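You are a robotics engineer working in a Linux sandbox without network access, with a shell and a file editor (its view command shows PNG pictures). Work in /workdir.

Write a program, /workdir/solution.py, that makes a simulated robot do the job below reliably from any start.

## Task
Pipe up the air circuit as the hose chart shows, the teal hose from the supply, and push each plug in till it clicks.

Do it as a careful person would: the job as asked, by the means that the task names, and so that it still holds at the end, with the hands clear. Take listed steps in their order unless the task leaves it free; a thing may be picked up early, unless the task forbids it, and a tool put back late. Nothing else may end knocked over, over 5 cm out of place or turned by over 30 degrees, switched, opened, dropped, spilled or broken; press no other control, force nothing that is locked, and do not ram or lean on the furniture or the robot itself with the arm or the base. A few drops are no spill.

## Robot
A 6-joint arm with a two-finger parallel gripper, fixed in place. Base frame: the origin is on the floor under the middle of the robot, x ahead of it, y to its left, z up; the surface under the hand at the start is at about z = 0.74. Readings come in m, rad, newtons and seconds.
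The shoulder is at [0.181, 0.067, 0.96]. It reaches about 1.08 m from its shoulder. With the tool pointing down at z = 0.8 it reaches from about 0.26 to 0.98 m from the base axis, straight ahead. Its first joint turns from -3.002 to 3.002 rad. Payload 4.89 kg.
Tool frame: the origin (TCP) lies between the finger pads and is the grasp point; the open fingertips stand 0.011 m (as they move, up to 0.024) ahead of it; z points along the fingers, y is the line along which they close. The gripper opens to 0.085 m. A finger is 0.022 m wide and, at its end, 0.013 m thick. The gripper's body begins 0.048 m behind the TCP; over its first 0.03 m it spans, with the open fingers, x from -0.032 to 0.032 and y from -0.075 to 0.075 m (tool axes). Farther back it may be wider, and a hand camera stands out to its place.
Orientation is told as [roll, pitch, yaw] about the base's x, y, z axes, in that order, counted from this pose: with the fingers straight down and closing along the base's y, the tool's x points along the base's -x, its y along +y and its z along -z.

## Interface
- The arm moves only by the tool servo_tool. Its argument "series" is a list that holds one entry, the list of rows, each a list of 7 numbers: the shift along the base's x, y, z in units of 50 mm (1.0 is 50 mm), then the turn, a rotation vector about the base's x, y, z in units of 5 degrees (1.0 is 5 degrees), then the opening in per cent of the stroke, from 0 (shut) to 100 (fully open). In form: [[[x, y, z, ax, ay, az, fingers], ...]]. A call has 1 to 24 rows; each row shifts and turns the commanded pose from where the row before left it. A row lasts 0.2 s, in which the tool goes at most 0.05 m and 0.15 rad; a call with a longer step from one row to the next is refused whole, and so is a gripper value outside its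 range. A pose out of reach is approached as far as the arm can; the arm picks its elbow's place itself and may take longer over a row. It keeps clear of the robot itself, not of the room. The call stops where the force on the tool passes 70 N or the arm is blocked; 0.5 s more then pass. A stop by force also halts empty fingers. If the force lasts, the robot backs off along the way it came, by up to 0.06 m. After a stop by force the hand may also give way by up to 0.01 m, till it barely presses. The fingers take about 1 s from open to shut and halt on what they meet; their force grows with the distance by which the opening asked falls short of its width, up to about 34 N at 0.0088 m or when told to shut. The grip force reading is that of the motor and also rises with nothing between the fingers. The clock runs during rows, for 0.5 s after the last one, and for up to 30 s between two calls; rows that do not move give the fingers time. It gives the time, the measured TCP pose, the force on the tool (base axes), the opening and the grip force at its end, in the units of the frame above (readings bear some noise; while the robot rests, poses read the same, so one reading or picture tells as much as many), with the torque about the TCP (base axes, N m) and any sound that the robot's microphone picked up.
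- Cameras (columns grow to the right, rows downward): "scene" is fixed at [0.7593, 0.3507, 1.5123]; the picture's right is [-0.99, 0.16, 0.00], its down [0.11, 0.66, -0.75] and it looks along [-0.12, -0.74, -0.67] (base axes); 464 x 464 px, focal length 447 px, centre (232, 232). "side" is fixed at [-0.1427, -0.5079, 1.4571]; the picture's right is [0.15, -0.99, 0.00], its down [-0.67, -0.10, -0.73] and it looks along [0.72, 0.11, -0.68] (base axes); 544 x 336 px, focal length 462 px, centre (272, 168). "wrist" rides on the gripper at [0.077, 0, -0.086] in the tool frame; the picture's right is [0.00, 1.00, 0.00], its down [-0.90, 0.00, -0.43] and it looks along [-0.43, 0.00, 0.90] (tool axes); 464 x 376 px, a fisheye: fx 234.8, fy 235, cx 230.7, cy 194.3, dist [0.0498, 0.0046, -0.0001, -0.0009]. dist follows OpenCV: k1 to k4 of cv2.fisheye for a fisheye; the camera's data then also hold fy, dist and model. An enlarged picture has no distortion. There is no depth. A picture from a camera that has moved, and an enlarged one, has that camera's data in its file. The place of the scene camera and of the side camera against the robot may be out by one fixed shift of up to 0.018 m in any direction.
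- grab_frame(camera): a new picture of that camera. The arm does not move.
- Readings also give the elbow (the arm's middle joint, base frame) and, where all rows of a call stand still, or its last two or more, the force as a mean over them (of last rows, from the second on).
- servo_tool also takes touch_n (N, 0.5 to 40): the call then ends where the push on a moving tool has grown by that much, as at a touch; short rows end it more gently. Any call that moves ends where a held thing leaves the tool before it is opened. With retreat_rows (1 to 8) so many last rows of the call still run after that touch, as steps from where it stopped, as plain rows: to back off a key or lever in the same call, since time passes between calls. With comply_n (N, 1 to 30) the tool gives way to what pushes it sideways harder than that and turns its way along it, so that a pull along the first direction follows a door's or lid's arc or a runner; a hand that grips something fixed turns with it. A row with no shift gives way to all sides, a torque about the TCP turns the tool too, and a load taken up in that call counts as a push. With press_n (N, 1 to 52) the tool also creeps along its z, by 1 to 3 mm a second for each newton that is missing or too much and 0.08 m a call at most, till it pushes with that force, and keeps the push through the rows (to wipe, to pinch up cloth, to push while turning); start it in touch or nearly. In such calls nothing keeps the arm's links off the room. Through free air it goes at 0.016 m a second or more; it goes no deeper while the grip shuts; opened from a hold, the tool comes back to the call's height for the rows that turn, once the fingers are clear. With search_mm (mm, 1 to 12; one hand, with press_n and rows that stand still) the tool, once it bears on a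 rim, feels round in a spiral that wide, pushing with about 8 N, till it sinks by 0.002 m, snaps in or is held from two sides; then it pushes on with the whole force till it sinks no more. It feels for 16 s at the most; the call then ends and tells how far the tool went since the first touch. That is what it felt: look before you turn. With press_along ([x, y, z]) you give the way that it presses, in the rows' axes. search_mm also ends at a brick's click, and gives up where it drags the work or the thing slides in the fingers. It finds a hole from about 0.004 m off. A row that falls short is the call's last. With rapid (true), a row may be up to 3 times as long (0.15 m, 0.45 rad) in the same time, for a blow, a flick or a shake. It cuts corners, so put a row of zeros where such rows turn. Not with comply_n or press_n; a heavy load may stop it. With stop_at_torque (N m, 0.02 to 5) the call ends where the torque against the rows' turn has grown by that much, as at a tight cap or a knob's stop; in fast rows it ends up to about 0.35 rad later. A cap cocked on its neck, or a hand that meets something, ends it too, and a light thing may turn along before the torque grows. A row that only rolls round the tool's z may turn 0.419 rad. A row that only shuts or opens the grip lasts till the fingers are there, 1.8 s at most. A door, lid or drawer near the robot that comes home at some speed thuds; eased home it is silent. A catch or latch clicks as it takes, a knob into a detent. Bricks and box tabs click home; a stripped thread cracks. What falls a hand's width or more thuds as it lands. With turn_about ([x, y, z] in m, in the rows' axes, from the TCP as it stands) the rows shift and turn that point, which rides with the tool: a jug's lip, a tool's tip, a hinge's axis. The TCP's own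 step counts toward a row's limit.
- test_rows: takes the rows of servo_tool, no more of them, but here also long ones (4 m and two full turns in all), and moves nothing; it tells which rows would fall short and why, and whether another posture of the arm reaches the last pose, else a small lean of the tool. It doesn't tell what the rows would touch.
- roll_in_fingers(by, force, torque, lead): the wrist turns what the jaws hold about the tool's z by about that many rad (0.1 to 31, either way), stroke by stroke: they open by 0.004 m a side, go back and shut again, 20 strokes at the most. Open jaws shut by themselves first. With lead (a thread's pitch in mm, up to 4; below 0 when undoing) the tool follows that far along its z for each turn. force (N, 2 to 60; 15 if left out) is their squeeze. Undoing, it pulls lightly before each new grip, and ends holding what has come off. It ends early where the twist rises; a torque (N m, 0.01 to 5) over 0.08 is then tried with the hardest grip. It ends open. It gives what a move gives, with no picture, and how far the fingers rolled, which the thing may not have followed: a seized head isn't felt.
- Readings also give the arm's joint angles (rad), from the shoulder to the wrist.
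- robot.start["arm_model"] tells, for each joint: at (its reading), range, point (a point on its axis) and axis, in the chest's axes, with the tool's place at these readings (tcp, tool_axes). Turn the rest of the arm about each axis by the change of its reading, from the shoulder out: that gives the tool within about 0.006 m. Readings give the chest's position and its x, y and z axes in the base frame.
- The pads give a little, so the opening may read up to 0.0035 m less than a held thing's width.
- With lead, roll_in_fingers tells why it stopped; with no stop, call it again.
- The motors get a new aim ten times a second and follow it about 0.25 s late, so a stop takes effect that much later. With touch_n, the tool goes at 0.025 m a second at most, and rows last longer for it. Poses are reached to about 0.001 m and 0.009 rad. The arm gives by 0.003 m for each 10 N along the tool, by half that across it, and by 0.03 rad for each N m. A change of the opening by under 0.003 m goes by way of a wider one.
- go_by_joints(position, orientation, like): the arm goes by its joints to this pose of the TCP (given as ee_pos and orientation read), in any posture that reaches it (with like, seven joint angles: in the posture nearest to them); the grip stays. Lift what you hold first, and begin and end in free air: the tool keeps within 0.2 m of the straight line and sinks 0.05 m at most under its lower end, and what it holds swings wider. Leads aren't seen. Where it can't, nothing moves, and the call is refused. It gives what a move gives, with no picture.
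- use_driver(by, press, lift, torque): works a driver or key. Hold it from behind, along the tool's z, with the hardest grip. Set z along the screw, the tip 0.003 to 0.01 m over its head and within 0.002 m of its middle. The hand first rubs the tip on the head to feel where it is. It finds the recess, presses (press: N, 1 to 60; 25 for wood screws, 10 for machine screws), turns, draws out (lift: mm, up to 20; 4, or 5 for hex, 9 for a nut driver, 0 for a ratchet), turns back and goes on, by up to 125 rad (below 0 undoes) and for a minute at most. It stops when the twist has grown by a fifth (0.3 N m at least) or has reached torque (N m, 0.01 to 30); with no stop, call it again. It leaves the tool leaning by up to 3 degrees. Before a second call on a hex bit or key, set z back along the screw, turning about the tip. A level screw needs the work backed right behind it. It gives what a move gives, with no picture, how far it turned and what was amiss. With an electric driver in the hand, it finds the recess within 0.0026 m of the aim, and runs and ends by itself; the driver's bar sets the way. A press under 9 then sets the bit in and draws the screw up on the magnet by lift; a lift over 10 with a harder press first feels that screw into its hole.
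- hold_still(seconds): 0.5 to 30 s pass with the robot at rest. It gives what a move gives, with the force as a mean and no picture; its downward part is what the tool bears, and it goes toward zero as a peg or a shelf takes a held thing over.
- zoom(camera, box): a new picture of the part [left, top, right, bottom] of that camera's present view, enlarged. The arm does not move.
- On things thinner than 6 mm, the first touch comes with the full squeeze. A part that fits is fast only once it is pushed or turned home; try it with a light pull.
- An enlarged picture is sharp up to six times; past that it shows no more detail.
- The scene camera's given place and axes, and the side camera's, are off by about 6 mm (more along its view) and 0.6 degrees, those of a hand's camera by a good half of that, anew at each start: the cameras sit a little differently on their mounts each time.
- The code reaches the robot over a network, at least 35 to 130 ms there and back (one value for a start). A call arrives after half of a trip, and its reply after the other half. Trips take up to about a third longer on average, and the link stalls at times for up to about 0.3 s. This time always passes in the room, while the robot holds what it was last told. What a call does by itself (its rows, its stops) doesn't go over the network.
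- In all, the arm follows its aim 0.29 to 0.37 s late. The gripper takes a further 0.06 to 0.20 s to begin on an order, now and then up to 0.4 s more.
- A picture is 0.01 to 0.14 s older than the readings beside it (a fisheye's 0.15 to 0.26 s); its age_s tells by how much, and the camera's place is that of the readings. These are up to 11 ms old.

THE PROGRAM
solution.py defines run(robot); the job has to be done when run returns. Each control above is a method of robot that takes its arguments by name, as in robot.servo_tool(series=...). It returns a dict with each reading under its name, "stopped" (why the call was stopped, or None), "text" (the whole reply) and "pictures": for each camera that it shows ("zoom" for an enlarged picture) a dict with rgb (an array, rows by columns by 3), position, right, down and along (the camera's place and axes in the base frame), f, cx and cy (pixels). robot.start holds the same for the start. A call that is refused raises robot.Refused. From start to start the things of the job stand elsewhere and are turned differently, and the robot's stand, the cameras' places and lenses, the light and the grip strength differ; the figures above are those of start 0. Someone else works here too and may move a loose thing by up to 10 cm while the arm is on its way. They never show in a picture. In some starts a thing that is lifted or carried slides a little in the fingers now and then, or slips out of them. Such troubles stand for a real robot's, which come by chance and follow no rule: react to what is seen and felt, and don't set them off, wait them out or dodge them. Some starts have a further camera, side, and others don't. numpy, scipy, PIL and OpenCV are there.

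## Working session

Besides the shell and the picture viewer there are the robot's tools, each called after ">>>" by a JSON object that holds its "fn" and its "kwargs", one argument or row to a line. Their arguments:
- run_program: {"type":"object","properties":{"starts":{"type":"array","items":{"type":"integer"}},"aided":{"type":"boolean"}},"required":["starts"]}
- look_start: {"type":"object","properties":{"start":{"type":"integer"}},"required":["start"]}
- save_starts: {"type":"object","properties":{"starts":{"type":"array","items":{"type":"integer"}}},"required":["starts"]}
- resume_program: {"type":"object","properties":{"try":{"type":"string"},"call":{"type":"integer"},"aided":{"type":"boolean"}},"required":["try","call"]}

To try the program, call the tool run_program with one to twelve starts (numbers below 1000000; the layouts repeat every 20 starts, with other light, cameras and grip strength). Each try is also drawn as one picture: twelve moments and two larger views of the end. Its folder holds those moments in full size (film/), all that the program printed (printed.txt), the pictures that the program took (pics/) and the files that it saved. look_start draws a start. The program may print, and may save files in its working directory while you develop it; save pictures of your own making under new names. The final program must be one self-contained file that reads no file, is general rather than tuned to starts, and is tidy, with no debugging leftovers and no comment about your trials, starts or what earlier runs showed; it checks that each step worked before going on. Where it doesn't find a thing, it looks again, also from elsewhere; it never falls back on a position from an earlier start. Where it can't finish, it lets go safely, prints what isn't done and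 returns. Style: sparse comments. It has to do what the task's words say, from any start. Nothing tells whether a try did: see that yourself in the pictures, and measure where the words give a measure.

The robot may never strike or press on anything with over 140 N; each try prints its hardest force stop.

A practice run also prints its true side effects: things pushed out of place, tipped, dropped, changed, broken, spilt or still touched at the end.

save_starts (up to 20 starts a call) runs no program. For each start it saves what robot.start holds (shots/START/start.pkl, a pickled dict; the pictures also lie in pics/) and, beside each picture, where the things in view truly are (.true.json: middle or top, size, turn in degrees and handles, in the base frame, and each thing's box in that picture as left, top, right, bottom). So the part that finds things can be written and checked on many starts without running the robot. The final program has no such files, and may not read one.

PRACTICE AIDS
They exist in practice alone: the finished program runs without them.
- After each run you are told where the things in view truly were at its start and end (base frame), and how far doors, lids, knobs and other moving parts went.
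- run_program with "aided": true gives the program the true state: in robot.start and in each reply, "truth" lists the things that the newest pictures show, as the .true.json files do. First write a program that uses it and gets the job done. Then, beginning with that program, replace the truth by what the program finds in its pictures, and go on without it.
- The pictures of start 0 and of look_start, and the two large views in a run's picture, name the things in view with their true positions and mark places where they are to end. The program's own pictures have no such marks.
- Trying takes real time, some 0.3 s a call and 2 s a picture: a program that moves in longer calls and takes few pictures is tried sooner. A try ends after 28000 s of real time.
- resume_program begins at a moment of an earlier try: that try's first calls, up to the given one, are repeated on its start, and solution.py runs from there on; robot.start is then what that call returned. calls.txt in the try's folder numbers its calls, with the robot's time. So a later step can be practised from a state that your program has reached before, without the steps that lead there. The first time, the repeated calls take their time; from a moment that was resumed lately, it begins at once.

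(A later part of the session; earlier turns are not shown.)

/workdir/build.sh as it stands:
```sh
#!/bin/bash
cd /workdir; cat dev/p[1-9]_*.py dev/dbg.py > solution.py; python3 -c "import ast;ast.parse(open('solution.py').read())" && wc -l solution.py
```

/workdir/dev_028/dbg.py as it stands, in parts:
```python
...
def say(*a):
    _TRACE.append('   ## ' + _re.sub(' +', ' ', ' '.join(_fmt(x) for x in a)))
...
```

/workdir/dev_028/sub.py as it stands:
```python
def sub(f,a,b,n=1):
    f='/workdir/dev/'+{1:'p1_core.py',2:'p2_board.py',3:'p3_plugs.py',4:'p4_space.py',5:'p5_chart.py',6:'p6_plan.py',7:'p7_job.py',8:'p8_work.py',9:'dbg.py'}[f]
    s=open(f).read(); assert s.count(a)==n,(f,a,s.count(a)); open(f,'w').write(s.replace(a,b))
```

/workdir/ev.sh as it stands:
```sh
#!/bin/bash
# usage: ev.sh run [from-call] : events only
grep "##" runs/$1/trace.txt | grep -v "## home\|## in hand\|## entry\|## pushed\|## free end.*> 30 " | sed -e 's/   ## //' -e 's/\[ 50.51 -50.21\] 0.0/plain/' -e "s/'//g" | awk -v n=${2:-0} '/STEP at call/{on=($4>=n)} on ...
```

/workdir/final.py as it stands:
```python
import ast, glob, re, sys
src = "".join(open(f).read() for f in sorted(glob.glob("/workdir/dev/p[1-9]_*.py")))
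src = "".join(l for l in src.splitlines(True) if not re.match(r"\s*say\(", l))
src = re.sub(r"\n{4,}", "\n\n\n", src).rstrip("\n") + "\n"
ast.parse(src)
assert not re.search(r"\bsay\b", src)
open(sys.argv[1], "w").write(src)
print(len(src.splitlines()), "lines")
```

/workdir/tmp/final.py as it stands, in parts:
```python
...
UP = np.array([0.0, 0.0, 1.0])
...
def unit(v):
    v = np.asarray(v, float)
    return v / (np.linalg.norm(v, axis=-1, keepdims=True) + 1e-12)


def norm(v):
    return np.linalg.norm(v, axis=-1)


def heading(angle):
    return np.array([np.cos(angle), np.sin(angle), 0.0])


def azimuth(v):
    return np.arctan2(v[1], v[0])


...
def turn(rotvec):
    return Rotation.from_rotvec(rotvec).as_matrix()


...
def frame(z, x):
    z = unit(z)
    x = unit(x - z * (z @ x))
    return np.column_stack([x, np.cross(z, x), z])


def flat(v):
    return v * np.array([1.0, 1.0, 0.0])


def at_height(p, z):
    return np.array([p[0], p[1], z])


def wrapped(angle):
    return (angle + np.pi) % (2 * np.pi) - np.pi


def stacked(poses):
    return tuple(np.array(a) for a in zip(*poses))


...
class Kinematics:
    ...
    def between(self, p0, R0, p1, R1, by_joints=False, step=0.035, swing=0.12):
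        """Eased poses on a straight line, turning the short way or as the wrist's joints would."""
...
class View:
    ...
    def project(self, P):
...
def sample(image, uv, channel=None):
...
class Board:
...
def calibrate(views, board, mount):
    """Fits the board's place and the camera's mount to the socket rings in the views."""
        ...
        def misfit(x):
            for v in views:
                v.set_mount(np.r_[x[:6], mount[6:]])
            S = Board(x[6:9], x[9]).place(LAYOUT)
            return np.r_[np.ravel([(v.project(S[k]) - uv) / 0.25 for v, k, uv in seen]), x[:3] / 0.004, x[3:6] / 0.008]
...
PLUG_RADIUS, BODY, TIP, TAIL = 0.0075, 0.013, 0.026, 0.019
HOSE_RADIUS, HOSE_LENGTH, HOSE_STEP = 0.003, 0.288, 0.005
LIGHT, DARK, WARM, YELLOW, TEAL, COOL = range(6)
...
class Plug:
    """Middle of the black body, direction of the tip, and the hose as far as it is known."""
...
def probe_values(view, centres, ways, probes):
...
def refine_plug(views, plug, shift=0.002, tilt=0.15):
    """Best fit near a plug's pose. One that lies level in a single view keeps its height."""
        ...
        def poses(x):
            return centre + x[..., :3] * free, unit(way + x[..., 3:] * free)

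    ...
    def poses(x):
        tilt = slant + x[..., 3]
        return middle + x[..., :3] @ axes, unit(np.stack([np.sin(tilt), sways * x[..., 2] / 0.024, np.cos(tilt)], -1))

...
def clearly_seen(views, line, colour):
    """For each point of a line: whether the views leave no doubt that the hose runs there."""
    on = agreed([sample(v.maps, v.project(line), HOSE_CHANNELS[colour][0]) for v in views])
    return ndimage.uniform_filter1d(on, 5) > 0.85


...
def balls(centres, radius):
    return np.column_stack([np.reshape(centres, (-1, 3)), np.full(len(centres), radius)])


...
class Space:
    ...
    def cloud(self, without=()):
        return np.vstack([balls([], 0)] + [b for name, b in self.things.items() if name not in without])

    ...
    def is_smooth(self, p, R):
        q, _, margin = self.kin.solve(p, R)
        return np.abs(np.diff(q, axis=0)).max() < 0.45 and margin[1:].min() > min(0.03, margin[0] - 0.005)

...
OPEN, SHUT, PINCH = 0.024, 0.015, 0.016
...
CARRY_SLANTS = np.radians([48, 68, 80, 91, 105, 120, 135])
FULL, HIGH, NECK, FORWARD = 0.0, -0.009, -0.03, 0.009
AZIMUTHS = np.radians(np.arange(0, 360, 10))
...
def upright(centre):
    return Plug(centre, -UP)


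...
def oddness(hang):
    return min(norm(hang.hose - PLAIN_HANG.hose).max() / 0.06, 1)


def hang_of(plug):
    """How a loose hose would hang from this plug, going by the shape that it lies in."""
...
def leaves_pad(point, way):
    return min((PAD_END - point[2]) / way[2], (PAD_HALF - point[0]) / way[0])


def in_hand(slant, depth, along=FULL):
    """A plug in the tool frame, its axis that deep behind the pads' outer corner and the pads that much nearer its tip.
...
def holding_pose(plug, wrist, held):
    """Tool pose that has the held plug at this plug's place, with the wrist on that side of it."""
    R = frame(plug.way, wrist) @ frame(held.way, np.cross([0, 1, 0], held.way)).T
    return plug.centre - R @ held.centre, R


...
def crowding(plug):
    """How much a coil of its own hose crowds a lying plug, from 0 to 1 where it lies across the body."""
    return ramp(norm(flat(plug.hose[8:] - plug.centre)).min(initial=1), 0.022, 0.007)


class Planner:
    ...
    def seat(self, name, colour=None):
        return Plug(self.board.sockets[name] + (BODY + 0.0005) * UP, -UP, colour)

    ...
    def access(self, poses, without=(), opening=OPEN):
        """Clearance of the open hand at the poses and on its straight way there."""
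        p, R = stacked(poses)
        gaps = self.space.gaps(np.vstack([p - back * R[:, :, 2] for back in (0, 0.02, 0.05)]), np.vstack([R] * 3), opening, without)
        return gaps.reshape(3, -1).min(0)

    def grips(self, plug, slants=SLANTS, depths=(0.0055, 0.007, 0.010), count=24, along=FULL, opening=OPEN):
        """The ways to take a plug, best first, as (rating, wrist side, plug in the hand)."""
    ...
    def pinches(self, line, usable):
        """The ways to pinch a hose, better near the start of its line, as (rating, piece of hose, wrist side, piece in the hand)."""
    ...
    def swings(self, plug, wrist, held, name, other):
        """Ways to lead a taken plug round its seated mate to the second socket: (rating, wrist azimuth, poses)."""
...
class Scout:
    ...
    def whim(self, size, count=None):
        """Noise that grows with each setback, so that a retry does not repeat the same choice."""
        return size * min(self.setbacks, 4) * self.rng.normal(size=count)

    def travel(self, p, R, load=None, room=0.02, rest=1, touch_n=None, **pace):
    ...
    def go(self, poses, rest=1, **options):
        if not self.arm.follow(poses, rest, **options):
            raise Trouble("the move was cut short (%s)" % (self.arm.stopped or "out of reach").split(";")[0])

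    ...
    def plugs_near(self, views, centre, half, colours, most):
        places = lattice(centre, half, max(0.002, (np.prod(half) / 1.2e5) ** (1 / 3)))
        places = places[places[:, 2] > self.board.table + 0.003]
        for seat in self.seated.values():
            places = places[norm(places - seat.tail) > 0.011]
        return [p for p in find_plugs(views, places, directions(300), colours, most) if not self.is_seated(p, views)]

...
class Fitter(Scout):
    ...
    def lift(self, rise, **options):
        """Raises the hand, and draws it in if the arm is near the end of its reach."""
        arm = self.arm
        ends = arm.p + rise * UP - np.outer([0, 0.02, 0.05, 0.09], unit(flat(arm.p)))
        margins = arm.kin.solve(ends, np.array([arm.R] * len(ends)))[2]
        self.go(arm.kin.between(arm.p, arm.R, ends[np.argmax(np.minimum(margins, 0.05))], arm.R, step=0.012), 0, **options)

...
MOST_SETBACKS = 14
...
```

```bash
cd /workdir/dev && python3 - <<'EOF'
from sub import sub
# unused leftovers
sub(1, "self.upper_side, self.fore_side, self.wrist_side = offs[1], offs[2], offs[4]", "self.fore_side, self.wrist_side = offs[2], offs[4]")
sub(1, """        joints = dict(elbow=elbow + self.fore_side * et, fore_end=fore_end + self.fore_side * et,
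                      wrist1=fore_end + self.wrist_side * et, wrist2=wrist, side=et, link=link)""",
"""        joints = dict(elbow=elbow + self.fore_side * et, fore_end=fore_end + self.fore_side * et,
                      wrist1=fore_end + self.wrist_side * et, wrist2=wrist)""")
sub(2, "        self.along, self.front = self.axes[:, 0], self.axes[:, 1]\n", "        self.front = self.axes[:, 1]\n")
sub(2, "        error = norm(misfit(x)[:-6].reshape(-1, 2)) * 0.25\n", "")
sub(2, "return board, mount, error", "return board, mount")
sub(7, "board, self.arm.mount, _ = calibrate(", "board, self.arm.mount = calibrate(")
sub(8, """            rating, _, wrist, held = max(options, key=lambda o: o[0])
            bend, hang = plug.bend(wrist), hang_of(plug)
            say("chose", rating,""", """            _, _, wrist, held = max(options, key=lambda o: o[0])
            bend, hang = plug.bend(wrist), hang_of(plug)
            say("chose", max(o[0] for o in options),""")
sub(8, "(rating, part, wrist, held), (p, R), aside", "(_, part, wrist, held), (p, R), aside")
sub(8, 'say("stage", rating, ', 'say("stage", holds[0][0], ')
sub(8, """        rating, wrist, held = max(options, key=lambda o: o[0])
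        say("regrip", rating,""", """        _, wrist, held = max(options, key=lambda o: o[0])
        say("regrip", max(o[0] for o in options),""")
sub(8, """        rating, az, poses = max(ways, key=lambda w: w[0])
        say("second", name, rating,""", """        _, az, poses = max(ways, key=lambda w: w[0])
        say("second", name, max(w[0] for w in ways),""")
sub(8, "MOST_SETBACKS = 14\n\n\n", "")
sub(8, "the job\n\nclass Fitter", "the job\n\nMOST_STEPS, MOST_SETBACKS = 60, 14\n\n\nclass Fitter")
sub(8, "for _ in range(60):", "for _ in range(MOST_STEPS):")
# long lines
sub(3, """    P = centres[:, None] + 0.001 * (probes[:, :1] * ways[:, None] + probes[:, 1:2] * across[:, None] + lift[..., None] * toward[:, None])
    return sample(view.maps, view.project(P), probes""", """    offsets = probes[:, :1] * ways[:, None] + probes[:, 1:2] * across[:, None] + lift[..., None] * toward[:, None]
    return sample(view.maps, view.project(centres[:, None] + 0.001 * offsets), probes""")
sub(3, """    rows += [(26.2, 0.7, 2, -2, 1, 0, 0), (25.4, 3.05, 0, 0, 0.6, 0.8, 0), (-18.8, 4.2, -3, 3, -1, 0, 0), (-18.8, 1.2, 2.8, 5.2, -1, 0, 0)]
""", """    rows += [(26.2, 0.7, 2, -2, 1, 0, 0), (25.4, 3.05, 0, 0, 0.6, 0.8, 0)]
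    rows += [(-18.8, 4.2, -3, 3, -1, 0, 0), (-18.8, 1.2, 2.8, 5.2, -1, 0, 0)]
""")
sub(3, """    outer, inner = (probe_values(view, centres, ways, np.column_stack([rim[:, :2] + k * rim[:, 4:6], rim[:, 2:4], [(LIGHT, 1)] * len(rim)]))
                    for k in (gap, -gap))
""", """    sides = [np.column_stack([rim[:, :2] + k * rim[:, 4:6], rim[:, 2:4], [(LIGHT, 1)] * len(rim)]) for k in (gap, -gap)]
    outer, inner = (probe_values(view, centres, ways, probes) for probes in sides)
""")
sub(3, """    grid = np.array(list(itertools.product(np.arange(-0.014, 0.018, 0.001), np.arange(-0.021, 0.016, 0.003), aside, np.arange(-0.6, 0.7, 0.15))))
""", """    steps = np.arange(-0.014, 0.018, 0.001), np.arange(-0.021, 0.016, 0.003), aside, np.arange(-0.6, 0.7, 0.15)
    grid = np.array(list(itertools.product(*steps)))
""")
sub(3, """        bends = np.array([(0, 0)] + [(r * np.cos(a + 3 * r), r * np.sin(a + 3 * r)) for r in (0.13, 0.29, 0.52) for a in np.arange(6) * np.pi / 3])
""", """        bends = np.array([(0, 0)] + [r * heading(a + 3 * r)[:2] for r in (0.13, 0.29, 0.52) for a in np.arange(6) * np.pi / 3])
""")
sub(4, """        self.things = {name: np.vstack([balls([p - 0.007 * UP], 0.0095), balls(p + collar, 0.003)]) for name, p in board.sockets.items()}
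""", """        self.things = {name: np.vstack([balls([p - 0.007 * UP], 0.0095), balls(p + collar, 0.003)])
                       for name, p in board.sockets.items()}
""")
sub(4, """            hand[k] = np.min(field[tuple(near.astype(int).T)] + pitch * np.abs(cell - near) @ np.float32([0.7] * 3) - cloud[:, 3], initial=1)
""", """            beyond = pitch * np.abs(cell - near) @ np.float32([0.7] * 3)
            hand[k] = np.min(field[tuple(near.astype(int).T)] + beyond - cloud[:, 3], initial=1)
""")
sub(4, """                yield [(at_height(p0 - back * R0[:, 2], top + rise + back), R0), (at_height(p1 - back * R1[:, 2], top + rise + back), R1)]
""", """                yield [(at_height(p - back * R[:, 2], top + rise + back), R) for p, R in ((p0, R0), (p1, R1))]
""")
sub(6, """        return Plug(through + (max(leaves_pad(through + a * wrist, way) for a in np.linspace(-0.007, 0.007, 9)) + TAIL + 0.001) * way, way)
""", """        clear = max(leaves_pad(through + a * wrist, way) for a in np.linspace(-0.007, 0.007, 9))
        return Plug(through + (clear + TAIL + 0.001) * way, way)
""")
sub(6, """        options = [(w, in_hand(s, d, along), d - 0.012 * abs(s - 0.7) + min(along, 0)) for w in wrists if w[2] > -0.6 for s in slants for d in depths]
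""", """        options = [(w, in_hand(s, d, along), d - 0.012 * abs(s - 0.7) + min(along, 0))
                   for w in wrists if w[2] > -0.6 for s in slants for d in depths]
""")
sub(6, """        gaps = [self.space.gaps(p + np.outer([0.008, 0.013, 0.02, 0.035], way), np.array([R] * 4), opening, ("target",)).min() for way in ways]
""", """        stops = [p + np.outer([0.008, 0.013, 0.02, 0.035], way) for way in ways]
        gaps = [self.space.gaps(P, np.array([R] * len(P)), opening, ("target",)).min() for P in stops]
""")
sub(6, """        unsure = 0.006 * oddness(hang) * (1.2 - (flat(seat.centre - self.board.middle) @ self.board.front > 0) * np.cos(AZIMUTHS - azimuth(self.board.front)))
""", """        in_front = flat(seat.centre - self.board.middle) @ self.board.front > 0
        unsure = 0.006 * oddness(hang) * (1.2 - in_front * np.cos(AZIMUTHS - azimuth(self.board.front)))
""")
sub(6, """        options = [(4 * shift + 6 * rise + 0.3 * abs(wrapped(az - natural)),
                    holding_pose(upright(at_height(plug.centre + shift * inward, self.board.origin[2] + 0.1 + rise)), heading(az), held))
""", """        above = at_height(plug.centre, self.board.origin[2] + 0.1)
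        options = [(4 * shift + 6 * rise + 0.3 * abs(wrapped(az - natural)),
                    holding_pose(upright(above + shift * inward + rise * UP), heading(az), held))
""")
sub(6, """        return places, np.minimum(room, 0.045) + np.minimum(rub, 0.01) + 0.1 * ((places - anchor.centre) @ self.board.front - norm(places - near))
""", """        handy = (places - anchor.centre) @ self.board.front - norm(places - near)
        return places, np.minimum(room, 0.045) + np.minimum(rub, 0.01) + 0.1 * handy
""")
sub(6, """            slack = HOSE_STEP * k - 0.08 - np.maximum(norm(onward), norm(onward + np.outer(norm(flat(places - anchor.centre)), unit(start)) - start))
""", """            outward = np.outer(norm(flat(places - anchor.centre)), unit(start)) - start
            slack = HOSE_STEP * k - 0.08 - np.maximum(norm(onward), norm(onward + outward))
""")
sub(6, """            poses = [(anchor.centre + turn(UP * t * sweep) @ (p + lift + t * out - anchor.centre), turn(UP * t * sweep) @ R) for t in s]
""", """            poses = [(anchor.centre + turn(UP * t * sweep) @ (p + lift + t * out - anchor.centre), turn(UP * t * sweep) @ R)
                     for t in s]
""")
sub(6, """            if 0.4 < abs(sweep) < 2.2 and self.space.is_smooth(*stacked(poses)) and self.space.gaps(*stacked(poses[2:]), SHUT, ("own hose",), load).min() > 0.002:
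                if self.access([(poses[-1][0] + down, poses[-1][1])], ("own hose",))[0] > 0.003:
                    return (piece, wrist, held), [(q - p, T) for q, T in poses], down
""", """            if (0.4 < abs(sweep) < 2.2 and self.space.is_smooth(*stacked(poses))
                    and self.space.gaps(*stacked(poses[2:]), SHUT, ("own hose",), load).min() > 0.002
                    and self.access([(poses[-1][0] + down, poses[-1][1])], ("own hose",))[0] > 0.003):
                return (piece, wrist, held), [(q - p, T) for q, T in poses], down
""")
sub(7, """        for target, radius, distance, az, elevation in [((0.06, -0.04, 0), 0.11, 0.22, -0.9, 0.9), ((0.0, 0.0, 0), 0.07, 0.18, 0, 0.55),
                                                        ((-0.03, -0.04, 0), 0.11, 0.22, 0.9, 0.9), ((0, -0.28, 0.03), 0.29, 0.5, 0, 0.8)]:
""", """        for target, radius, distance, az, elevation in SURVEY:
""")
sub(7, """(-0.4, -0.3), (0.4, -0.3)]
""", """(-0.4, -0.3), (0.4, -0.3)]
SURVEY = [((0.06, -0.04, 0), 0.11, 0.22, -0.9, 0.9), ((0.0, 0.0, 0), 0.07, 0.18, 0, 0.55),
          ((-0.03, -0.04, 0), 0.11, 0.22, 0.9, 0.9), ((0, -0.28, 0.03), 0.29, 0.5, 0, 0.8)]
""")
sub(7, "ZONES = [", "# Where to look, in the board's frame.\nZONES = [")
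sub(7, """        for found in (lambda: [refine_plug(views, plug)], lambda: self.plugs_near(views, plug.centre + 0.02 * UP, (0.03,) * 3, [plug.colour], 2)):
""", """        for found in (lambda: [refine_plug(views, plug)],
                      lambda: self.plugs_near(views, plug.centre + 0.02 * UP, (0.03,) * 3, [plug.colour], 2)):
""")
sub(8, """        gaps = [self.space.gaps(arm.p + np.outer(stops, way), np.array([arm.R] * len(stops)), arm.opening, ("target",), least_margin=0).min() for way in ways]
""", """        level = np.array([arm.R] * len(stops))
        gaps = [self.space.gaps(arm.p + np.outer(stops, way), level, arm.opening, ("target",), least_margin=0).min() for way in ways]
""")
sub(8, """        holds = [(r + 0.008, plug, wrist, held) for along in (FULL, FORWARD) for r, wrist, held in self.plan.grips(plug, CARRY_SLANTS[2 * (along > 0):], along=along)]
""", """        holds = [(r + 0.008, plug, wrist, held) for along in (FULL, FORWARD)
                 for r, wrist, held in self.plan.grips(plug, CARRY_SLANTS[2 * (along > 0):], along=along)]
""")
sub(8, """        holds += [(r - 0.01 * crowding(plug), *hold) for r, *hold in self.plan.pinches(plug.hose[:32], clearly_seen(plug.views, plug.hose, plug.colour))]
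""", """        pinches = self.plan.pinches(plug.hose[:32], clearly_seen(plug.views, plug.hose, plug.colour))
        holds += [(r - 0.01 * crowding(plug), *hold) for r, *hold in pinches]
""")
sub(8, """        self.go(arm.kin.between(arm.aim_p, R, p + aside + 0.012 * UP, R, step=0.015) + arm.kin.between(p + aside + 0.012 * UP, R, p + 0.012 * UP, R, step=0.01), 0)
""", """        low = p + 0.012 * UP
        self.go(arm.kin.between(arm.aim_p, R, low + aside, R, step=0.015) + arm.kin.between(low + aside, R, low, R, step=0.01), 0)
""")
sub(8, """                    options += [(rating + 0.7 * onward + self.whim(0.002), wrist, held) for onward, _, _ in plan.swings(plug, wrist, held, name, other)]
""", """                    options += [(rating + 0.7 * onward + self.whim(0.002), wrist, held)
                                for onward, _, _ in plan.swings(plug, wrist, held, name, other)]
""")
sub(8, """            things["link " + link[0]] = np.vstack([things.get("link " + link[0], balls([], 0)), things.pop("own hose"), things["target"]])
""", """            name = "link " + link[0]
            things[name] = np.vstack([things.get(name, balls([], 0)), things.pop("own hose"), things["target"]])
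""")
sub(8, """        if self.space:
            with contextlib.suppress(Trouble):
                self.travel(at_height(self.arm.p + 0.05 * self.board.front, max(self.arm.p[2], self.board.origin[2] + 0.25)), self.arm.R)
""", """        arm = self.arm
        if self.space:
            with contextlib.suppress(Trouble):
                self.travel(at_height(arm.p + 0.05 * self.board.front, max(arm.p[2], self.board.origin[2] + 0.25)), arm.R)
""")
sub(8, "        if self.held or self.arm.stopped:\n", "        if self.space and (self.held or self.arm.stopped):\n")
EOF
grep -n 'joints\["' p[1-9]_*.py | grep -o 'joints\["[a-z_0-9]*"\]' | sort | uniq -c; cd ..; ./build.sh; python3 dev/lint.py | grep -v "unused local"; python3 final.py tmp/final.py;  python3 dev/lint.py tmp/final.py | grep -v "unused local"
```

```text
      1 joints["elbow"]
      3 joints["fore_end"]
      1 joints["wrist1"]
      1 joints["wrist2"]
2126 solution.py
unused def persistent_id
unused def persistent_load
attr? 2101 self __dict__
attr? 842 arm min
2006 lines
attr? 839 arm min
```

>>> {"fn": "run_program", "kwargs": {
  "starts": [65,67,68,69,70,73,74,75,76,80,81,177]
}}

```text
start 65: the program ran to its end; ended at 630 s after 232 calls; force stops 0; side effects: none; picture: runs/030_start65/film.png
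truly, at the start (base frame, m): teal hose middle [0.684, -0.192, 0.744]; hose plug middle [0.652, -0.104, 0.747], turned -141.0 degrees; hose plug middle [0.602, -0.138, 0.747], turned -140.0 degrees; yellow hose middle [0.868, -0.262, 0.744]; hose plug middle [0.802, -0.192, 0.747], turned -118.0 degrees; hose plug middle [0.773, -0.245, 0.747], turned -118.0 degrees; yellow hose middle [0.308, -0.602, 0.744]; hose plug middle [0.262, -0.518, 0.747], turned -133.0 degrees; hose plug middle [0.221, -0.561, 0.747], turned -133.0 degrees; yellow hose middle [0.327, -0.726, 0.744]; hose plug middle [0.278, -0.644, 0.747], turned -131.0 degrees; hose plug middle [0.239, -0.689, 0.747], turned -131.0 degrees
truly, at the end (base frame, m): teal hose middle [0.605, -0.319, 0.911]; hose plug middle [0.573, -0.353, 0.822], turned 150.0 degrees; hose plug middle [0.636, -0.289, 0.822], turned 65.0 degrees; yellow hose middle [0.521, -0.471, 0.91]; hose plug middle [0.509, -0.417, 0.822], turned -89.0 degrees; hose plug middle [0.523, -0.53, 0.822], turned -33.0 degrees; yellow hose middle [0.619, -0.432, 0.912]; hose plug middle [0.594, -0.459, 0.822], turned 52.0 degrees; hose plug middle [0.647, -0.407, 0.822], turned -64.0 degrees; yellow hose middle [0.624, -0.378, 0.904]; hose plug middle [0.696, -0.357, 0.822], turned -146.0 degrees; hose plug middle [0.542, -0.385, 0.822], turned -56.0 degrees
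All hoses are plugged in as the chart shows.
real 930 s, cpu 132 s, pics 49, seated 8

start 67: the program ran to its end; ended at 783 s after 272 calls; force stops 0; side effects: none; picture: runs/030_start67/film.png
truly, at the start (base frame, m): teal hose middle [0.786, -0.161, 0.744]; hose plug middle [0.708, -0.116, 0.747], turned -109.0 degrees; hose plug middle [0.688, -0.173, 0.747], turned -108.0 degrees; yellow hose middle [1.053, -0.191, 0.744]; hose plug middle [1.02, -0.101, 0.747], turned -142.0 degrees; hose plug middle [0.973, -0.138, 0.747], turned -142.0 degrees; yellow hose middle [0.514, -0.546, 0.759]; hose plug middle [0.431, -0.498, 0.747], turned -96.0 degrees; hose plug middle [0.423, -0.557, 0.748], turned -97.0 degrees; yellow hose middle [0.4, -0.536, 0.744]; hose plug middle [0.344, -0.458, 0.747], turned -126.0 degrees; hose plug middle [0.309, -0.507, 0.747], turned -126.0 degrees
truly, at the end (base frame, m): teal hose middle [0.711, -0.296, 0.909]; hose plug middle [0.679, -0.318, 0.822], turned 140.0 degrees; hose plug middle [0.742, -0.254, 0.822], turned 72.0 degrees; yellow hose middle [0.631, -0.442, 0.907]; hose plug middle [0.629, -0.495, 0.822], turned 69.0 degrees; hose plug middle [0.616, -0.382, 0.822], turned -59.0 degrees; yellow hose middle [0.733, -0.341, 0.9]; hose plug middle [0.648, -0.35, 0.822], turned 158.0 degrees; hose plug middle [0.802, -0.321, 0.822], turned 26.0 degrees; yellow hose middle [0.728, -0.399, 0.911]; hose plug middle [0.701, -0.424, 0.822], turned 10.0 degrees; hose plug middle [0.753, -0.371, 0.822], turned -80.0 degrees
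Setback: the fingers met something on their way in
All hoses are plugged in as the chart shows.
real 1154 s, cpu 194 s, pics 59, seated 8

start 68: the program ran to its end; ended at 748 s after 258 calls; force stops 0; side effects: none; picture: runs/030_start68/film.png
truly, at the start (base frame, m): teal hose middle [0.678, -0.102, 0.748]; hose plug middle [0.63, -0.081, 0.747], turned -137.0 degrees; hose plug middle [0.585, -0.121, 0.747], turned -137.0 degrees; yellow hose middle [0.938, -0.11, 0.744]; hose plug middle [0.864, -0.048, 0.747], turned -112.0 degrees; hose plug middle [0.842, -0.104, 0.747], turned -112.0 degrees; yellow hose middle [0.395, -0.424, 0.744]; hose plug middle [0.384, -0.328, 0.747], turned -139.0 degrees; hose plug middle [0.339, -0.368, 0.747], turned -139.0 degrees; yellow hose middle [0.309, -0.489, 0.744]; hose plug middle [0.258, -0.408, 0.747], turned -130.0 degrees; hose plug middle [0.22, -0.455, 0.747], turned -130.0 degrees
truly, at the end (base frame, m): teal hose middle [0.594, -0.205, 0.872]; hose plug middle [0.609, -0.247, 0.822], turned 16.0 degrees; hose plug middle [0.671, -0.184, 0.822], turned -129.0 degrees; yellow hose middle [0.557, -0.371, 0.907]; hose plug middle [0.558, -0.424, 0.822], turned 73.0 degrees; hose plug middle [0.545, -0.311, 0.822], turned -60.0 degrees; yellow hose middle [0.644, -0.26, 0.892]; hose plug middle [0.577, -0.279, 0.822], turned -170.0 degrees; hose plug middle [0.731, -0.251, 0.822], turned 80.0 degrees; yellow hose middle [0.657, -0.329, 0.912]; hose plug middle [0.683, -0.3, 0.822], turned -135.0 degrees; hose plug middle [0.629, -0.353, 0.822], turned 179.0 degrees
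All hoses are plugged in as the chart shows.
real 1185 s, cpu 217 s, pics 54, seated 8

start 69: the program ran to its end; ended at 630 s after 242 calls; force stops 0; side effects: none; picture: runs/030_start69/film.png
truly, at the start (base frame, m): teal hose middle [0.808, -0.061, 0.744]; hose plug middle [0.784, 0.031, 0.747], turned -147.0 degrees; hose plug middle [0.734, -0.001, 0.747], turned -147.0 degrees; yellow hose middle [0.918, 0.006, 0.744]; hose plug middle [0.868, 0.087, 0.747], turned -130.0 degrees; hose plug middle [0.829, 0.041, 0.747], turned -130.0 degrees; yellow hose middle [0.443, -0.44, 0.744]; hose plug middle [0.401, -0.354, 0.747], turned -135.0 degrees; hose plug middle [0.358, -0.397, 0.747], turned -135.0 degrees; yellow hose middle [0.416, -0.567, 0.744]; hose plug middle [0.344, -0.504, 0.747], turned -113.0 degrees; hose plug middle [0.321, -0.559, 0.747], turned -113.0 degrees
truly, at the end (base frame, m): teal hose middle [0.709, -0.213, 0.911]; hose plug middle [0.679, -0.247, 0.822], turned 141.0 degrees; hose plug middle [0.742, -0.183, 0.822], turned 61.0 degrees; yellow hose middle [0.626, -0.365, 0.91]; hose plug middle [0.615, -0.311, 0.822], turned -82.0 degrees; hose plug middle [0.629, -0.424, 0.822], turned -22.0 degrees; yellow hose middle [0.729, -0.326, 0.909]; hose plug middle [0.7, -0.354, 0.821], turned -55.0 degrees; hose plug middle [0.753, -0.301, 0.822], turned -69.0 degrees; yellow hose middle [0.728, -0.27, 0.902]; hose plug middle [0.648, -0.279, 0.822], turned 159.0 degrees; hose plug middle [0.802, -0.251, 0.822], turned 74.0 degrees
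Setback: the fingers met something on their way in
All hoses are plugged in as the chart shows.
real 936 s, cpu 145 s, pics 53, seated 8

start 70: the program ran to its end; ended at 677 s after 227 calls; force stops 0; side effects: none; picture: runs/030_start70/film.png
truly, at the start (base frame, m): teal hose middle [0.697, -0.048, 0.744]; hose plug middle [0.693, 0.047, 0.747], turned -159.0 degrees; hose plug middle [0.637, 0.026, 0.747], turned -159.0 degrees; yellow hose middle [0.904, 0.001, 0.744]; hose plug middle [0.824, 0.053, 0.747], turned -105.0 degrees; hose plug middle [0.808, -0.005, 0.747], turned -105.0 degrees; yellow hose middle [0.395, -0.491, 0.748]; hose plug middle [0.341, -0.408, 0.747], turned -117.0 degrees; hose plug middle [0.313, -0.462, 0.747], turned -117.0 degrees; yellow hose middle [0.453, -0.604, 0.744]; hose plug middle [0.444, -0.504, 0.747], turned -137.0 degrees; hose plug middle [0.401, -0.545, 0.747], turned -136.0 degrees; hose chart middle [0.692, -0.54, 0.873], turned -139.0 degrees
truly, at the end (base frame, m): teal hose middle [0.604, -0.182, 0.911]; hose plug middle [0.636, -0.148, 0.822], turned 154.0 degrees; hose plug middle [0.573, -0.211, 0.822], turned -165.0 degrees; yellow hose middle [0.525, -0.328, 0.909]; hose plug middle [0.509, -0.276, 0.822], turned -100.0 degrees; hose plug middle [0.523, -0.389, 0.822], turned -26.0 degrees; yellow hose middle [0.624, -0.28, 0.91]; hose plug middle [0.594, -0.318, 0.822], turned -170.0 degrees; hose plug middle [0.647, -0.264, 0.822], turned 41.0 degrees; yellow hose middle [0.618, -0.213, 0.898]; hose plug middle [0.542, -0.244, 0.822], turned 171.0 degrees; hose plug middle [0.695, -0.216, 0.822], turned 68.0 degrees
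All hoses are plugged in as the chart shows.
real 1110 s, cpu 185 s, pics 50, seated 8

start 73: the program ran to its end; ended at 1172 s after 372 calls; force stops 0; side effects: none; picture: runs/030_start73/film.png
truly, at the start (base frame, m): teal hose middle [0.605, -0.055, 0.744]; hose plug middle [0.553, 0.025, 0.747], turned -131.0 degrees; hose plug middle [0.514, -0.021, 0.747], turned -131.0 degrees; yellow hose middle [0.821, -0.048, 0.744]; hose plug middle [0.746, 0.011, 0.747], turned -110.0 degrees; hose plug middle [0.726, -0.045, 0.747], turned -110.0 degrees; yellow hose middle [0.255, -0.362, 0.745]; hose plug middle [0.215, -0.276, 0.747], turned -138.0 degrees; hose plug middle [0.174, -0.314, 0.747], turned -139.0 degrees; yellow hose middle [0.342, -0.583, 0.744]; hose plug middle [0.262, -0.53, 0.747], turned -105.0 degrees; hose plug middle [0.246, -0.588, 0.747], turned -105.0 degrees
truly, at the end (base frame, m): teal hose middle [0.535, -0.182, 0.91]; hose plug middle [0.502, -0.212, 0.822], turned 140.0 degrees; hose plug middle [0.566, -0.148, 0.822], turned 79.0 degrees; yellow hose middle [0.451, -0.333, 0.907]; hose plug middle [0.452, -0.389, 0.822], turned 30.0 degrees; hose plug middle [0.439, -0.276, 0.822], turned -48.0 degrees; yellow hose middle [0.548, -0.289, 0.912]; hose plug middle [0.523, -0.318, 0.822], turned 3.0 degrees; hose plug middle [0.577, -0.265, 0.822], turned 60.0 degrees; yellow hose middle [0.549, -0.229, 0.906]; hose plug middle [0.625, -0.215, 0.822], turned -172.0 degrees; hose plug middle [0.471, -0.243, 0.822], turned 152.0 degrees
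Setback: the move was cut short (stopped in row 1: the held thing left the tool)
Setback: the free end of the hose cannot be reached
Setback: the free end of the hose cannot be reached
Setback: the fingers missed the hose
Setback: the move was cut short (stopped in row 14: the held thing left the tool)
All hoses are plugged in as the chart shows.
real 1549 s, cpu 357 s, pics 81, seated 8

start 74: the program ran to its end; ended at 757 s after 269 calls; force stops 0; side effects: none; picture: runs/030_start74/film.png
truly, at the start (base frame, m): teal hose middle [0.769, -0.087, 0.744]; hose plug middle [0.756, -0.001, 0.747], turned -165.0 degrees; hose plug middle [0.698, -0.017, 0.747], turned -165.0 degrees; yellow hose middle [0.91, -0.061, 0.744]; hose plug middle [0.915, 0.034, 0.747], turned -164.0 degrees; hose plug middle [0.857, 0.018, 0.747], turned -164.0 degrees; yellow hose middle [0.27, -0.366, 0.744]; hose plug middle [0.254, -0.272, 0.747], turned -152.0 degrees; hose plug middle [0.201, -0.3, 0.747], turned -152.0 degrees; yellow hose middle [0.302, -0.477, 0.744]; hose plug middle [0.23, -0.415, 0.747], turned -112.0 degrees; hose plug middle [0.207, -0.47, 0.747], turned -112.0 degrees; hose chart middle [0.653, -0.431, 0.873], turned -150.0 degrees
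truly, at the end (base frame, m): teal hose middle [0.593, -0.108, 0.904]; hose plug middle [0.572, -0.141, 0.822], turned -77.0 degrees; hose plug middle [0.636, -0.078, 0.822], turned -129.0 degrees; yellow hose middle [0.518, -0.261, 0.905]; hose plug middle [0.523, -0.318, 0.822], turned -18.0 degrees; hose plug middle [0.509, -0.205, 0.822], turned -43.0 degrees; yellow hose middle [0.62, -0.222, 0.911]; hose plug middle [0.594, -0.247, 0.822], turned 49.0 degrees; hose plug middle [0.647, -0.195, 0.822], turned -73.0 degrees; yellow hose middle [0.624, -0.166, 0.902]; hose plug middle [0.542, -0.173, 0.823], turned 170.0 degrees; hose plug middle [0.696, -0.145, 0.822], turned 63.0 degrees
All hoses are plugged in as the chart shows.
real 1113 s, cpu 178 s, pics 57, seated 8

start 75: the program ran to its end; ended at 635 s after 237 calls; force stops 0; side effects: none; picture: runs/030_start75/film.png
truly, at the start (base frame, m): teal hose middle [0.653, -0.026, 0.744]; hose plug middle [0.592, 0.012, 0.747], turned -129.0 degrees; hose plug middle [0.554, -0.035, 0.747], turned -129.0 degrees; yellow hose middle [0.857, 0.051, 0.744]; hose plug middle [0.797, 0.126, 0.747], turned -123.0 degrees; hose plug middle [0.765, 0.075, 0.747], turned -123.0 degrees; yellow hose middle [0.337, -0.385, 0.744]; hose plug middle [0.339, -0.289, 0.747], turned -163.0 degrees; hose plug middle [0.282, -0.307, 0.747], turned -163.0 degrees; yellow hose middle [0.307, -0.49, 0.744]; hose plug middle [0.258, -0.408, 0.747], turned -131.0 degrees; hose plug middle [0.219, -0.454, 0.747], turned -131.0 degrees
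truly, at the end (base frame, m): teal hose middle [0.613, -0.138, 0.899]; hose plug middle [0.608, -0.176, 0.822], turned 16.0 degrees; hose plug middle [0.671, -0.113, 0.822], turned -120.0 degrees; yellow hose middle [0.56, -0.301, 0.906]; hose plug middle [0.558, -0.354, 0.822], turned 64.0 degrees; hose plug middle [0.544, -0.241, 0.822], turned -69.0 degrees; yellow hose middle [0.659, -0.2, 0.905]; hose plug middle [0.731, -0.18, 0.822], turned -149.0 degrees; hose plug middle [0.577, -0.209, 0.822], turned -72.0 degrees; yellow hose middle [0.659, -0.259, 0.912]; hose plug middle [0.682, -0.23, 0.822], turned -90.0 degrees; hose plug middle [0.63, -0.283, 0.822], turned -128.0 degrees
All hoses are plugged in as the chart shows.
real 994 s, cpu 157 s, pics 50, seated 8

start 76: the program ran to its end; ended at 1167 s after 398 calls; force stops 1, the hardest at 70 N; side effects: none; picture: runs/030_start76/film.png
truly, at the start (base frame, m): teal hose middle [0.59, -0.209, 0.745]; hose plug middle [0.562, -0.122, 0.747], turned -151.0 degrees; hose plug middle [0.509, -0.151, 0.747], turned -151.0 degrees; yellow hose middle [0.822, -0.3, 0.744]; hose plug middle [0.821, -0.205, 0.747], turned -161.0 degrees; hose plug middle [0.765, -0.224, 0.747], turned -161.0 degrees; yellow hose middle [0.306, -0.552, 0.744]; hose plug middle [0.222, -0.502, 0.747], turned -99.0 degrees; hose plug middle [0.23, -0.526, 0.747], turned -110.0 degrees; yellow hose middle [0.329, -0.797, 0.744]; hose plug middle [0.265, -0.726, 0.747], turned -120.0 degrees; hose plug middle [0.236, -0.778, 0.747], turned -120.0 degrees
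truly, at the end (base frame, m): teal hose middle [0.535, -0.311, 0.863]; hose plug middle [0.502, -0.353, 0.822], turned -6.0 degrees; hose plug middle [0.566, -0.29, 0.822], turned 2.0 degrees; yellow hose middle [0.553, -0.378, 0.902]; hose plug middle [0.471, -0.385, 0.822], turned 160.0 degrees; hose plug middle [0.626, -0.357, 0.822], turned 47.0 degrees; yellow hose middle [0.447, -0.479, 0.901]; hose plug middle [0.439, -0.418, 0.822], turned 83.0 degrees; hose plug middle [0.453, -0.53, 0.822], turned -153.0 degrees; yellow hose middle [0.547, -0.429, 0.912]; hose plug middle [0.524, -0.46, 0.822], turned -10.0 degrees; hose plug middle [0.576, -0.406, 0.822], turned 50.0 degrees
Setback: the fingers met something on their way in
Setback: the socket cannot be reached with this grip
The plug at AIR is not home.
All hoses are plugged in as the chart shows.
real 1495 s, cpu 309 s, pics 88, seated 8

start 80: the program ran to its end; ended at 722 s after 258 calls; force stops 0; side effects: none; picture: runs/030_start80/film.png
truly, at the start (base frame, m): teal hose middle [0.762, -0.182, 0.745]; hose plug middle [0.731, -0.105, 0.747], turned -155.0 degrees; hose plug middle [0.676, -0.13, 0.747], turned -155.0 degrees; yellow hose middle [0.992, -0.245, 0.744]; hose plug middle [1.011, -0.151, 0.747], turned -173.0 degrees; hose plug middle [0.951, -0.158, 0.747], turned -173.0 degrees; yellow hose middle [0.401, -0.573, 0.744]; hose plug middle [0.395, -0.478, 0.747], turned -158.0 degrees; hose plug middle [0.339, -0.5, 0.747], turned -158.0 degrees; yellow hose middle [0.447, -0.791, 0.744]; hose plug middle [0.414, -0.701, 0.747], turned -141.0 degrees; hose plug middle [0.367, -0.739, 0.747], turned -141.0 degrees
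truly, at the end (base frame, m): teal hose middle [0.695, -0.282, 0.905]; hose plug middle [0.679, -0.318, 0.822], turned 12.0 degrees; hose plug middle [0.743, -0.254, 0.822], turned -90.0 degrees; yellow hose middle [0.63, -0.442, 0.907]; hose plug middle [0.63, -0.495, 0.822], turned 74.0 degrees; hose plug middle [0.615, -0.382, 0.822], turned -59.0 degrees; yellow hose middle [0.74, -0.4, 0.904]; hose plug middle [0.7, -0.424, 0.822], turned -91.0 degrees; hose plug middle [0.753, -0.371, 0.822], turned 67.0 degrees; yellow hose middle [0.729, -0.342, 0.901]; hose plug middle [0.647, -0.35, 0.822], turned 168.0 degrees; hose plug middle [0.802, -0.321, 0.822], turned 76.0 degrees
All hoses are plugged in as the chart shows.
real 1122 s, cpu 189 s, pics 55, seated 8

start 81: the program ran to its end; ended at 646 s after 242 calls; force stops 0; side effects: none; picture: runs/030_start81/film.png
truly, at the start (base frame, m): teal hose middle [0.606, -0.093, 0.744]; hose plug middle [0.557, -0.038, 0.747], turned -145.0 degrees; hose plug middle [0.508, -0.072, 0.747], turned -145.0 degrees; yellow hose middle [0.802, -0.13, 0.744]; hose plug middle [0.782, -0.036, 0.747], turned -150.0 degrees; hose plug middle [0.73, -0.066, 0.747], turned -150.0 degrees; yellow hose middle [0.286, -0.425, 0.744]; hose plug middle [0.22, -0.355, 0.747], turned -119.0 degrees; hose plug middle [0.192, -0.408, 0.747], turned -119.0 degrees; yellow hose middle [0.315, -0.566, 0.744]; hose plug middle [0.241, -0.505, 0.747], turned -111.0 degrees; hose plug middle [0.219, -0.561, 0.747], turned -111.0 degrees; hose chart middle [0.66, -0.532, 0.873], turned -125.0 degrees
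truly, at the end (base frame, m): teal hose middle [0.548, -0.204, 0.896]; hose plug middle [0.537, -0.247, 0.822], turned -78.0 degrees; hose plug middle [0.601, -0.184, 0.822], turned -140.0 degrees; yellow hose middle [0.588, -0.271, 0.904]; hose plug middle [0.661, -0.25, 0.822], turned -158.0 degrees; hose plug middle [0.506, -0.279, 0.822], turned -62.0 degrees; yellow hose middle [0.586, -0.328, 0.912]; hose plug middle [0.611, -0.301, 0.822], turned -103.0 degrees; hose plug middle [0.559, -0.353, 0.822], turned -139.0 degrees; yellow hose middle [0.488, -0.361, 0.906]; hose plug middle [0.488, -0.424, 0.822], turned -97.0 degrees; hose plug middle [0.474, -0.311, 0.822], turned 132.0 degrees; hose chart middle [0.66, -0.532, 0.873], turned -125.0 degrees
Setback: the move was cut short (stopped in row 20: the held thing left the tool)
All hoses are plugged in as the chart shows.
real 1009 s, cpu 158 s, pics 53, seated 8

start 177: the program ran to its end; ended at 681 s after 237 calls; force stops 0; side effects: none; picture: runs/030_start177/film.png
truly, at the start (base frame, m): teal hose middle [0.689, -0.127, 0.744]; hose plug middle [0.621, -0.085, 0.747], turned -122.0 degrees; hose plug middle [0.589, -0.136, 0.747], turned -122.0 degrees; yellow hose middle [0.921, -0.068, 0.744]; hose plug middle [0.845, -0.01, 0.747], turned -109.0 degrees; hose plug middle [0.825, -0.067, 0.747], turned -109.0 degrees; yellow hose middle [0.448, -0.349, 0.751]; hose plug middle [0.417, -0.31, 0.747], turned -98.0 degrees; hose plug middle [0.409, -0.369, 0.747], turned -97.0 degrees; yellow hose middle [0.437, -0.722, 0.744]; hose plug middle [0.392, -0.638, 0.747], turned -134.0 degrees; hose plug middle [0.351, -0.681, 0.747], turned -134.0 degrees
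truly, at the end (base frame, m): teal hose middle [0.65, -0.242, 0.902]; hose plug middle [0.643, -0.282, 0.822], turned 8.0 degrees; hose plug middle [0.707, -0.219, 0.822], turned -90.0 degrees; yellow hose middle [0.69, -0.304, 0.906]; hose plug middle [0.767, -0.286, 0.822], turned 167.0 degrees; hose plug middle [0.612, -0.314, 0.822], turned 178.0 degrees; yellow hose middle [0.578, -0.395, 0.859]; hose plug middle [0.594, -0.459, 0.822], turned 74.0 degrees; hose plug middle [0.58, -0.347, 0.822], turned -13.0 degrees; yellow hose middle [0.692, -0.362, 0.911]; hose plug middle [0.665, -0.389, 0.822], turned 10.0 degrees; hose plug middle [0.718, -0.336, 0.822], turned -69.0 degrees
All hoses are plugged in as the chart shows.
real 1124 s, cpu 196 s, pics 51, seated 8
```

```bash
cd /workdir; grep -n "70 N\|passed\|force stop\|pop\|blocked" runs/030_start76/trace.txt | cut -c1-420 | head; ./ev.sh 030_start76 200 200 | tail -70
```

```text
390:259 t769.8 second_end/take/reach_in p[0.5531, -0.1984, 0.7843] o[-0.103, -0.88, -0.902] F[-0.4, 1.5, 3.9] w0.0294  ['stops so far: 1, the hardest at 70 N', 'stopped in row 3: the force on the tool passed its limit at 70 N (the readings are from after the stop); the commanded pose is now']
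391:260 t771.1 second_end/take/reach_in p[0.5523, -0.1973, 0.7841] o[-0.105, -0.895, -0.896] F[-14.45, 16.52, 1.33] w0.0255  ['stops so far: 1, the hardest at 70 N']
393:261 t772.3 second_end/take/reach_in p[0.5529, -0.1976, 0.785] o[-0.105, -0.894, -0.899] F[-0.5, -0.3, 4.0] w0.0242 ['t5'] ['stops so far: 1, the hardest at 70 N', "stopped in row 3: the force on the tool changed by as much as was asked; the commanded pose now lies on the row's line, as far alo"]
395:262 t775.0 let_go/back_off p[0.5231, -0.148, 0.8656] o[-0.106, -0.892, -0.895] F[0.2, 0.7, 0.0] w0.0242  ['stops so far: 1, the hardest at 70 N']
397:263 t777.2 second_end/free_end/look_across/travel p[0.5218, -0.0968, 0.9648] o[-0.4, -0.955, -0.708] F[-1.0, 0.8, -1.5] w0.0242  ['stops so far: 1, the hardest at 70 N']
398:264 t779.3 second_end/free_end/look_across p[0.5219, -0.0968, 0.9649] o[-0.4, -0.955, -0.708] F[-0.08, 0.05, 0.05] w0.0847  ['stops so far: 1, the hardest at 70 N']
400:266 t785.3 second_end/free_end/look_across/travel p[0.58, -0.0924, 0.9474] o[-0.711, 0.522, 0.422] F[0.4, 0.1, 0.3] w0.0847  ['stops so far: 1, the hardest at 70 N']
401:267 t791.0 second_end/free_end/look_across/travel p[0.6369, -0.0864, 0.9312] o[0.997, 0.356, 2.367] F[-0.5, 0.7, -0.2] w0.0847  ['stops so far: 1, the hardest at 70 N']
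402:268 t793.5 second_end/free_end/look_across/travel p[0.6525, -0.0859, 0.9261] o[1.119, -0.042, 2.538] F[-0.12, -0.02, -0.18] w0.0847  ['stops so far: 1, the hardest at 70 N']
404:270 t799.9 second_end/free_end/look_across/travel p[0.5126, -0.2827, 0.9993] o[0.211, -0.534, 0.668] F[-0.1, -0.5, 0.5] w0.0847  ['stops so far: 1, the hardest at 70 N']
STEP at call 222 [PUSH, OUT, A, IN, B, PULL]
rated <t [191.8 135.5 -65. ] [0.25 0.97 0. ] s1.20 m> [ 62.19 -64. ] 0.53 0.0213
rated <t [249.7 118.7 -65. ] [0.26 0.97 0. ] s1.19 m> [ 32.28 -39.24] 0.64 0.0085
route 0.0087
locate <t [191.8 135.5 -65. ] [0.25 0.97 0. ] s1.20 m> <t [191.9 135.3 -65. ] [0.26 0.97 0. ] s1.33> [1.19 1.44]
rated <t [191.9 135.3 -65. ] [0.26 0.97 0. ] s1.33 m> [ 62.44 -65.12] 0.55 0.0124
chose 0.0124 <t [191.9 135.3 -65. ] [0.26 0.97 0. ] s1.33 m> <held [-2.5 21.1] t58.0 s0.00> -90.0
take <t [191.9 135.3 -65. ] [0.26 0.97 0. ] s1.33 m> <t [192.6 134.5 -65. ] [0.28 0.96 0. ] s1.41> 1.42
way in [ 0.97 0. -0.22]
sideways 0.88
hangs [ -0. -62.44 -65.12] [ -3.41 -63.8 -65.83] [-0.21 -0.05 -0.98] 1.61
first AIR -45.08 -92.45
sideways 0.49
STEP at call 245 [PUSH, OUT, A, IN, B, PULL, AIR]
free end <- [182.5 42.8 -44.1] [-0.16 -0.14 -0.98] s0.00> <t [183.1 40.3 -29.3] [-0.1 -0.07 -0.99] s1.22> 11.36 [0.99 1.27 1.29] True
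free end <- [182.5 42.8 -44.1] [-0.16 -0.14 -0.98] s0.00> <t [177.1 27.5 -22. ] [-0.36 -0.59 -0.72] s0.72> 11.85 [0.49 0.42 1.12] True
onward 0 (0.0, -0.009) 41
regrip 0.0172 41 10.23 <held [-0.1 20.3] t48.0 s0.00>
take <t [183.1 40.3 -29.3] [-0.1 -0.07 -0.99] s1.22> <t [185.2 40.7 -29.3] [-0.07 -0.06 -1. ] s1.23> 1.31
way in [ 1. -0. -0.05]
off aim [-0.0009 0.0002 0.0091] [0.0137 0.0009 0.0026]
off aim [-0.0055 0.0064 -0.0012] [-0.0053 -0.0121 0.0081]
PRINT Setback: the fingers met something on their way in
STEP at call 262 [PUSH, OUT, A, IN, B, PULL, AIR]
free end <t [183.1 40.3 -29.3] [-0.1 -0.07 -0.99] s1.22> <t [175.8 42.1 -26.6] [-0.44 -0.06 -0.9 ] s1.19> 13.77 [0.69 1.05 1.58] True
onward 0 (0.0, -0.009) 40
regrip 0.0245 40 145.23 <held [ 6.5 26.3] t48.0 s0.00>
off aim [ 0.0027 -0.0017 -0.0031] [-0.005 -0.0044 -0.0027]
take <t [175.8 42.1 -26.6] [-0.44 -0.06 -0.9 ] s1.19> <t [176.6 42.2 -27. ] [-0.34 -0.08 -0.94] s1.25> 1.04
way in [ 0. -0. -1.]
second P 0.0236 4.92 28
off aim [-0.0029 -0.0029 0.0013] [ 0.0041 0.0006 -0.0055]
off aim [-0.003 -0.0058 -0.0025] [-0.0087 0.0064 -0.0032]
off aim [-0.0036 -0.0042 0.0013] [ 0.0026 0.003 -0.007 ]
sideways 1.15
sideways 0.35
PRINT Setback: the socket cannot be reached with this grip
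STEP at call 302 [PUSH, OUT, A, IN, B, PULL, AIR]
PRINT The plug at AIR is not home.
scan
search <t [ 60.4 -41.4 -21.3] [ 0.32 -0.71 -0.63] s1.08 m> <t [ 47.2 40. -22.3] [ 0.14 0.69 -0.71] s0.99 m>
rated <t [ 60.4 -41.4 -21.3] [ 0.32 -0.71 -0.63] s1.08 m> [ -8.98 -27.43] 1 -1.0
rated <t [ 47.2 40. -22.3] [ 0.14 0.69 -0.71] s0.99 m> [-51.67 -22.63] 1 -1.0
search <t [ 60. -41.1 -21. ] [ 0.29 -0.72 -0.63] s0.99 m> <t [ 46.9 39.7 -22.1] [ 0.17 0.69 -0.7 ] s1.16 m>
stage 0.014 <t [ 46.9 39.7 -22.1] [ 0.17 0.69 -0.7 ] s1.16 m> <t [ 46.9 39.7 -22.1] [ 0.17 0.69 -0.7 ] s1.16 m> <held [-0.1 20.3] t48.0 s0.00> [279.65 -27.36 -46.3 ]
take <t [ 46.9 39.7 -22.1] [ 0.17 0.69 -0.7 ] s1.16 m> <t [ 46.9 39.6 -22. ] [ 0.16 0.69 -0.7 ] s1.13> 0.91
way in [-0. 0. -1.]
STEP at call 341 [PUSH, OUT, A, IN, B, PULL]
scan <t [283.5 -1.2 -65. ] [0.22 0.98 0. ] s1.13 m> <t [354.6 -84.8 -65. ] [ 0.92 -0.39 0. ] s1.15 m>
rated <t [283.5 -1.2 -65. ] [0.22 0.98 0. ] s1.13 m> [ 83.65 -31.78] 1 0.0079
rated <t [354.6 -84.8 -65. ] [ 0.92 -0.39 0. ] s1.15 m> [84.05 11.94] 1 0.0184
locate <t [354.6 -84.8 -65. ] [ 0.92 -0.39 0. ] s1.15 m> <t [354.5 -84.4 -65. ] [ 0.93 -0.37 0. ] s1.21> [1.13 1.25]
rated <t [354.5 -84.4 -65. ] [ 0.93 -0.37 0. ] s1.21 m> [84.26 10.75] 1 0.0189
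chose 0.0189 <t [354.5 -84.4 -65. ] [ 0.93 -0.37 0. ] s1.21 m> <held [-2.5 21.1] t58.0 s0.00> 89.99
take <t [354.5 -84.4 -65. ] [ 0.93 -0.37 0. ] s1.21 m> <t [353.6 -85.8 -62.2] [ 0.92 -0.39 -0.03] s1.30> 1.34
way in [ 0.97 0. -0.22]
sideways 0.79
hangs [ 0.02 84.26 10.75] [-51.16 70.25 6.29] [-0.66 -0.02 -0.75] 1.3
first AIR 74.92 121.92
sideways 0.56
STEP at call 367 [PUSH, OUT, A, IN, B, PULL, AIR]
free end <- [67.3 54.5 19.8] [-0.41 0.38 -0.83] s0.00> <t [79.3 47.2 10.8] [ 0.01 0.68 -0.73] s1.34> 7.3 [1.09 1.47 1.33] True
onward 0 (0.0, -0.009) 18
regrip 0.0163 18 -37.47 <held [-0.1 20.3] t48.0 s0.00>
take <t [79.3 47.2 10.8] [ 0.01 0.68 -0.73] s1.34> <t [79.2 47.6 10.7] [ 0.02 0.7 -0.71] s1.37> 1.28
way in [ 0.67 0. -0.74]
second P 0.0227 -5.08 9
sideways 0.89
STEP at call 392 [PUSH, OUT, A, IN, B, PULL, AIR, P]
PRINT All hoses are plugged in as the chart shows.
```

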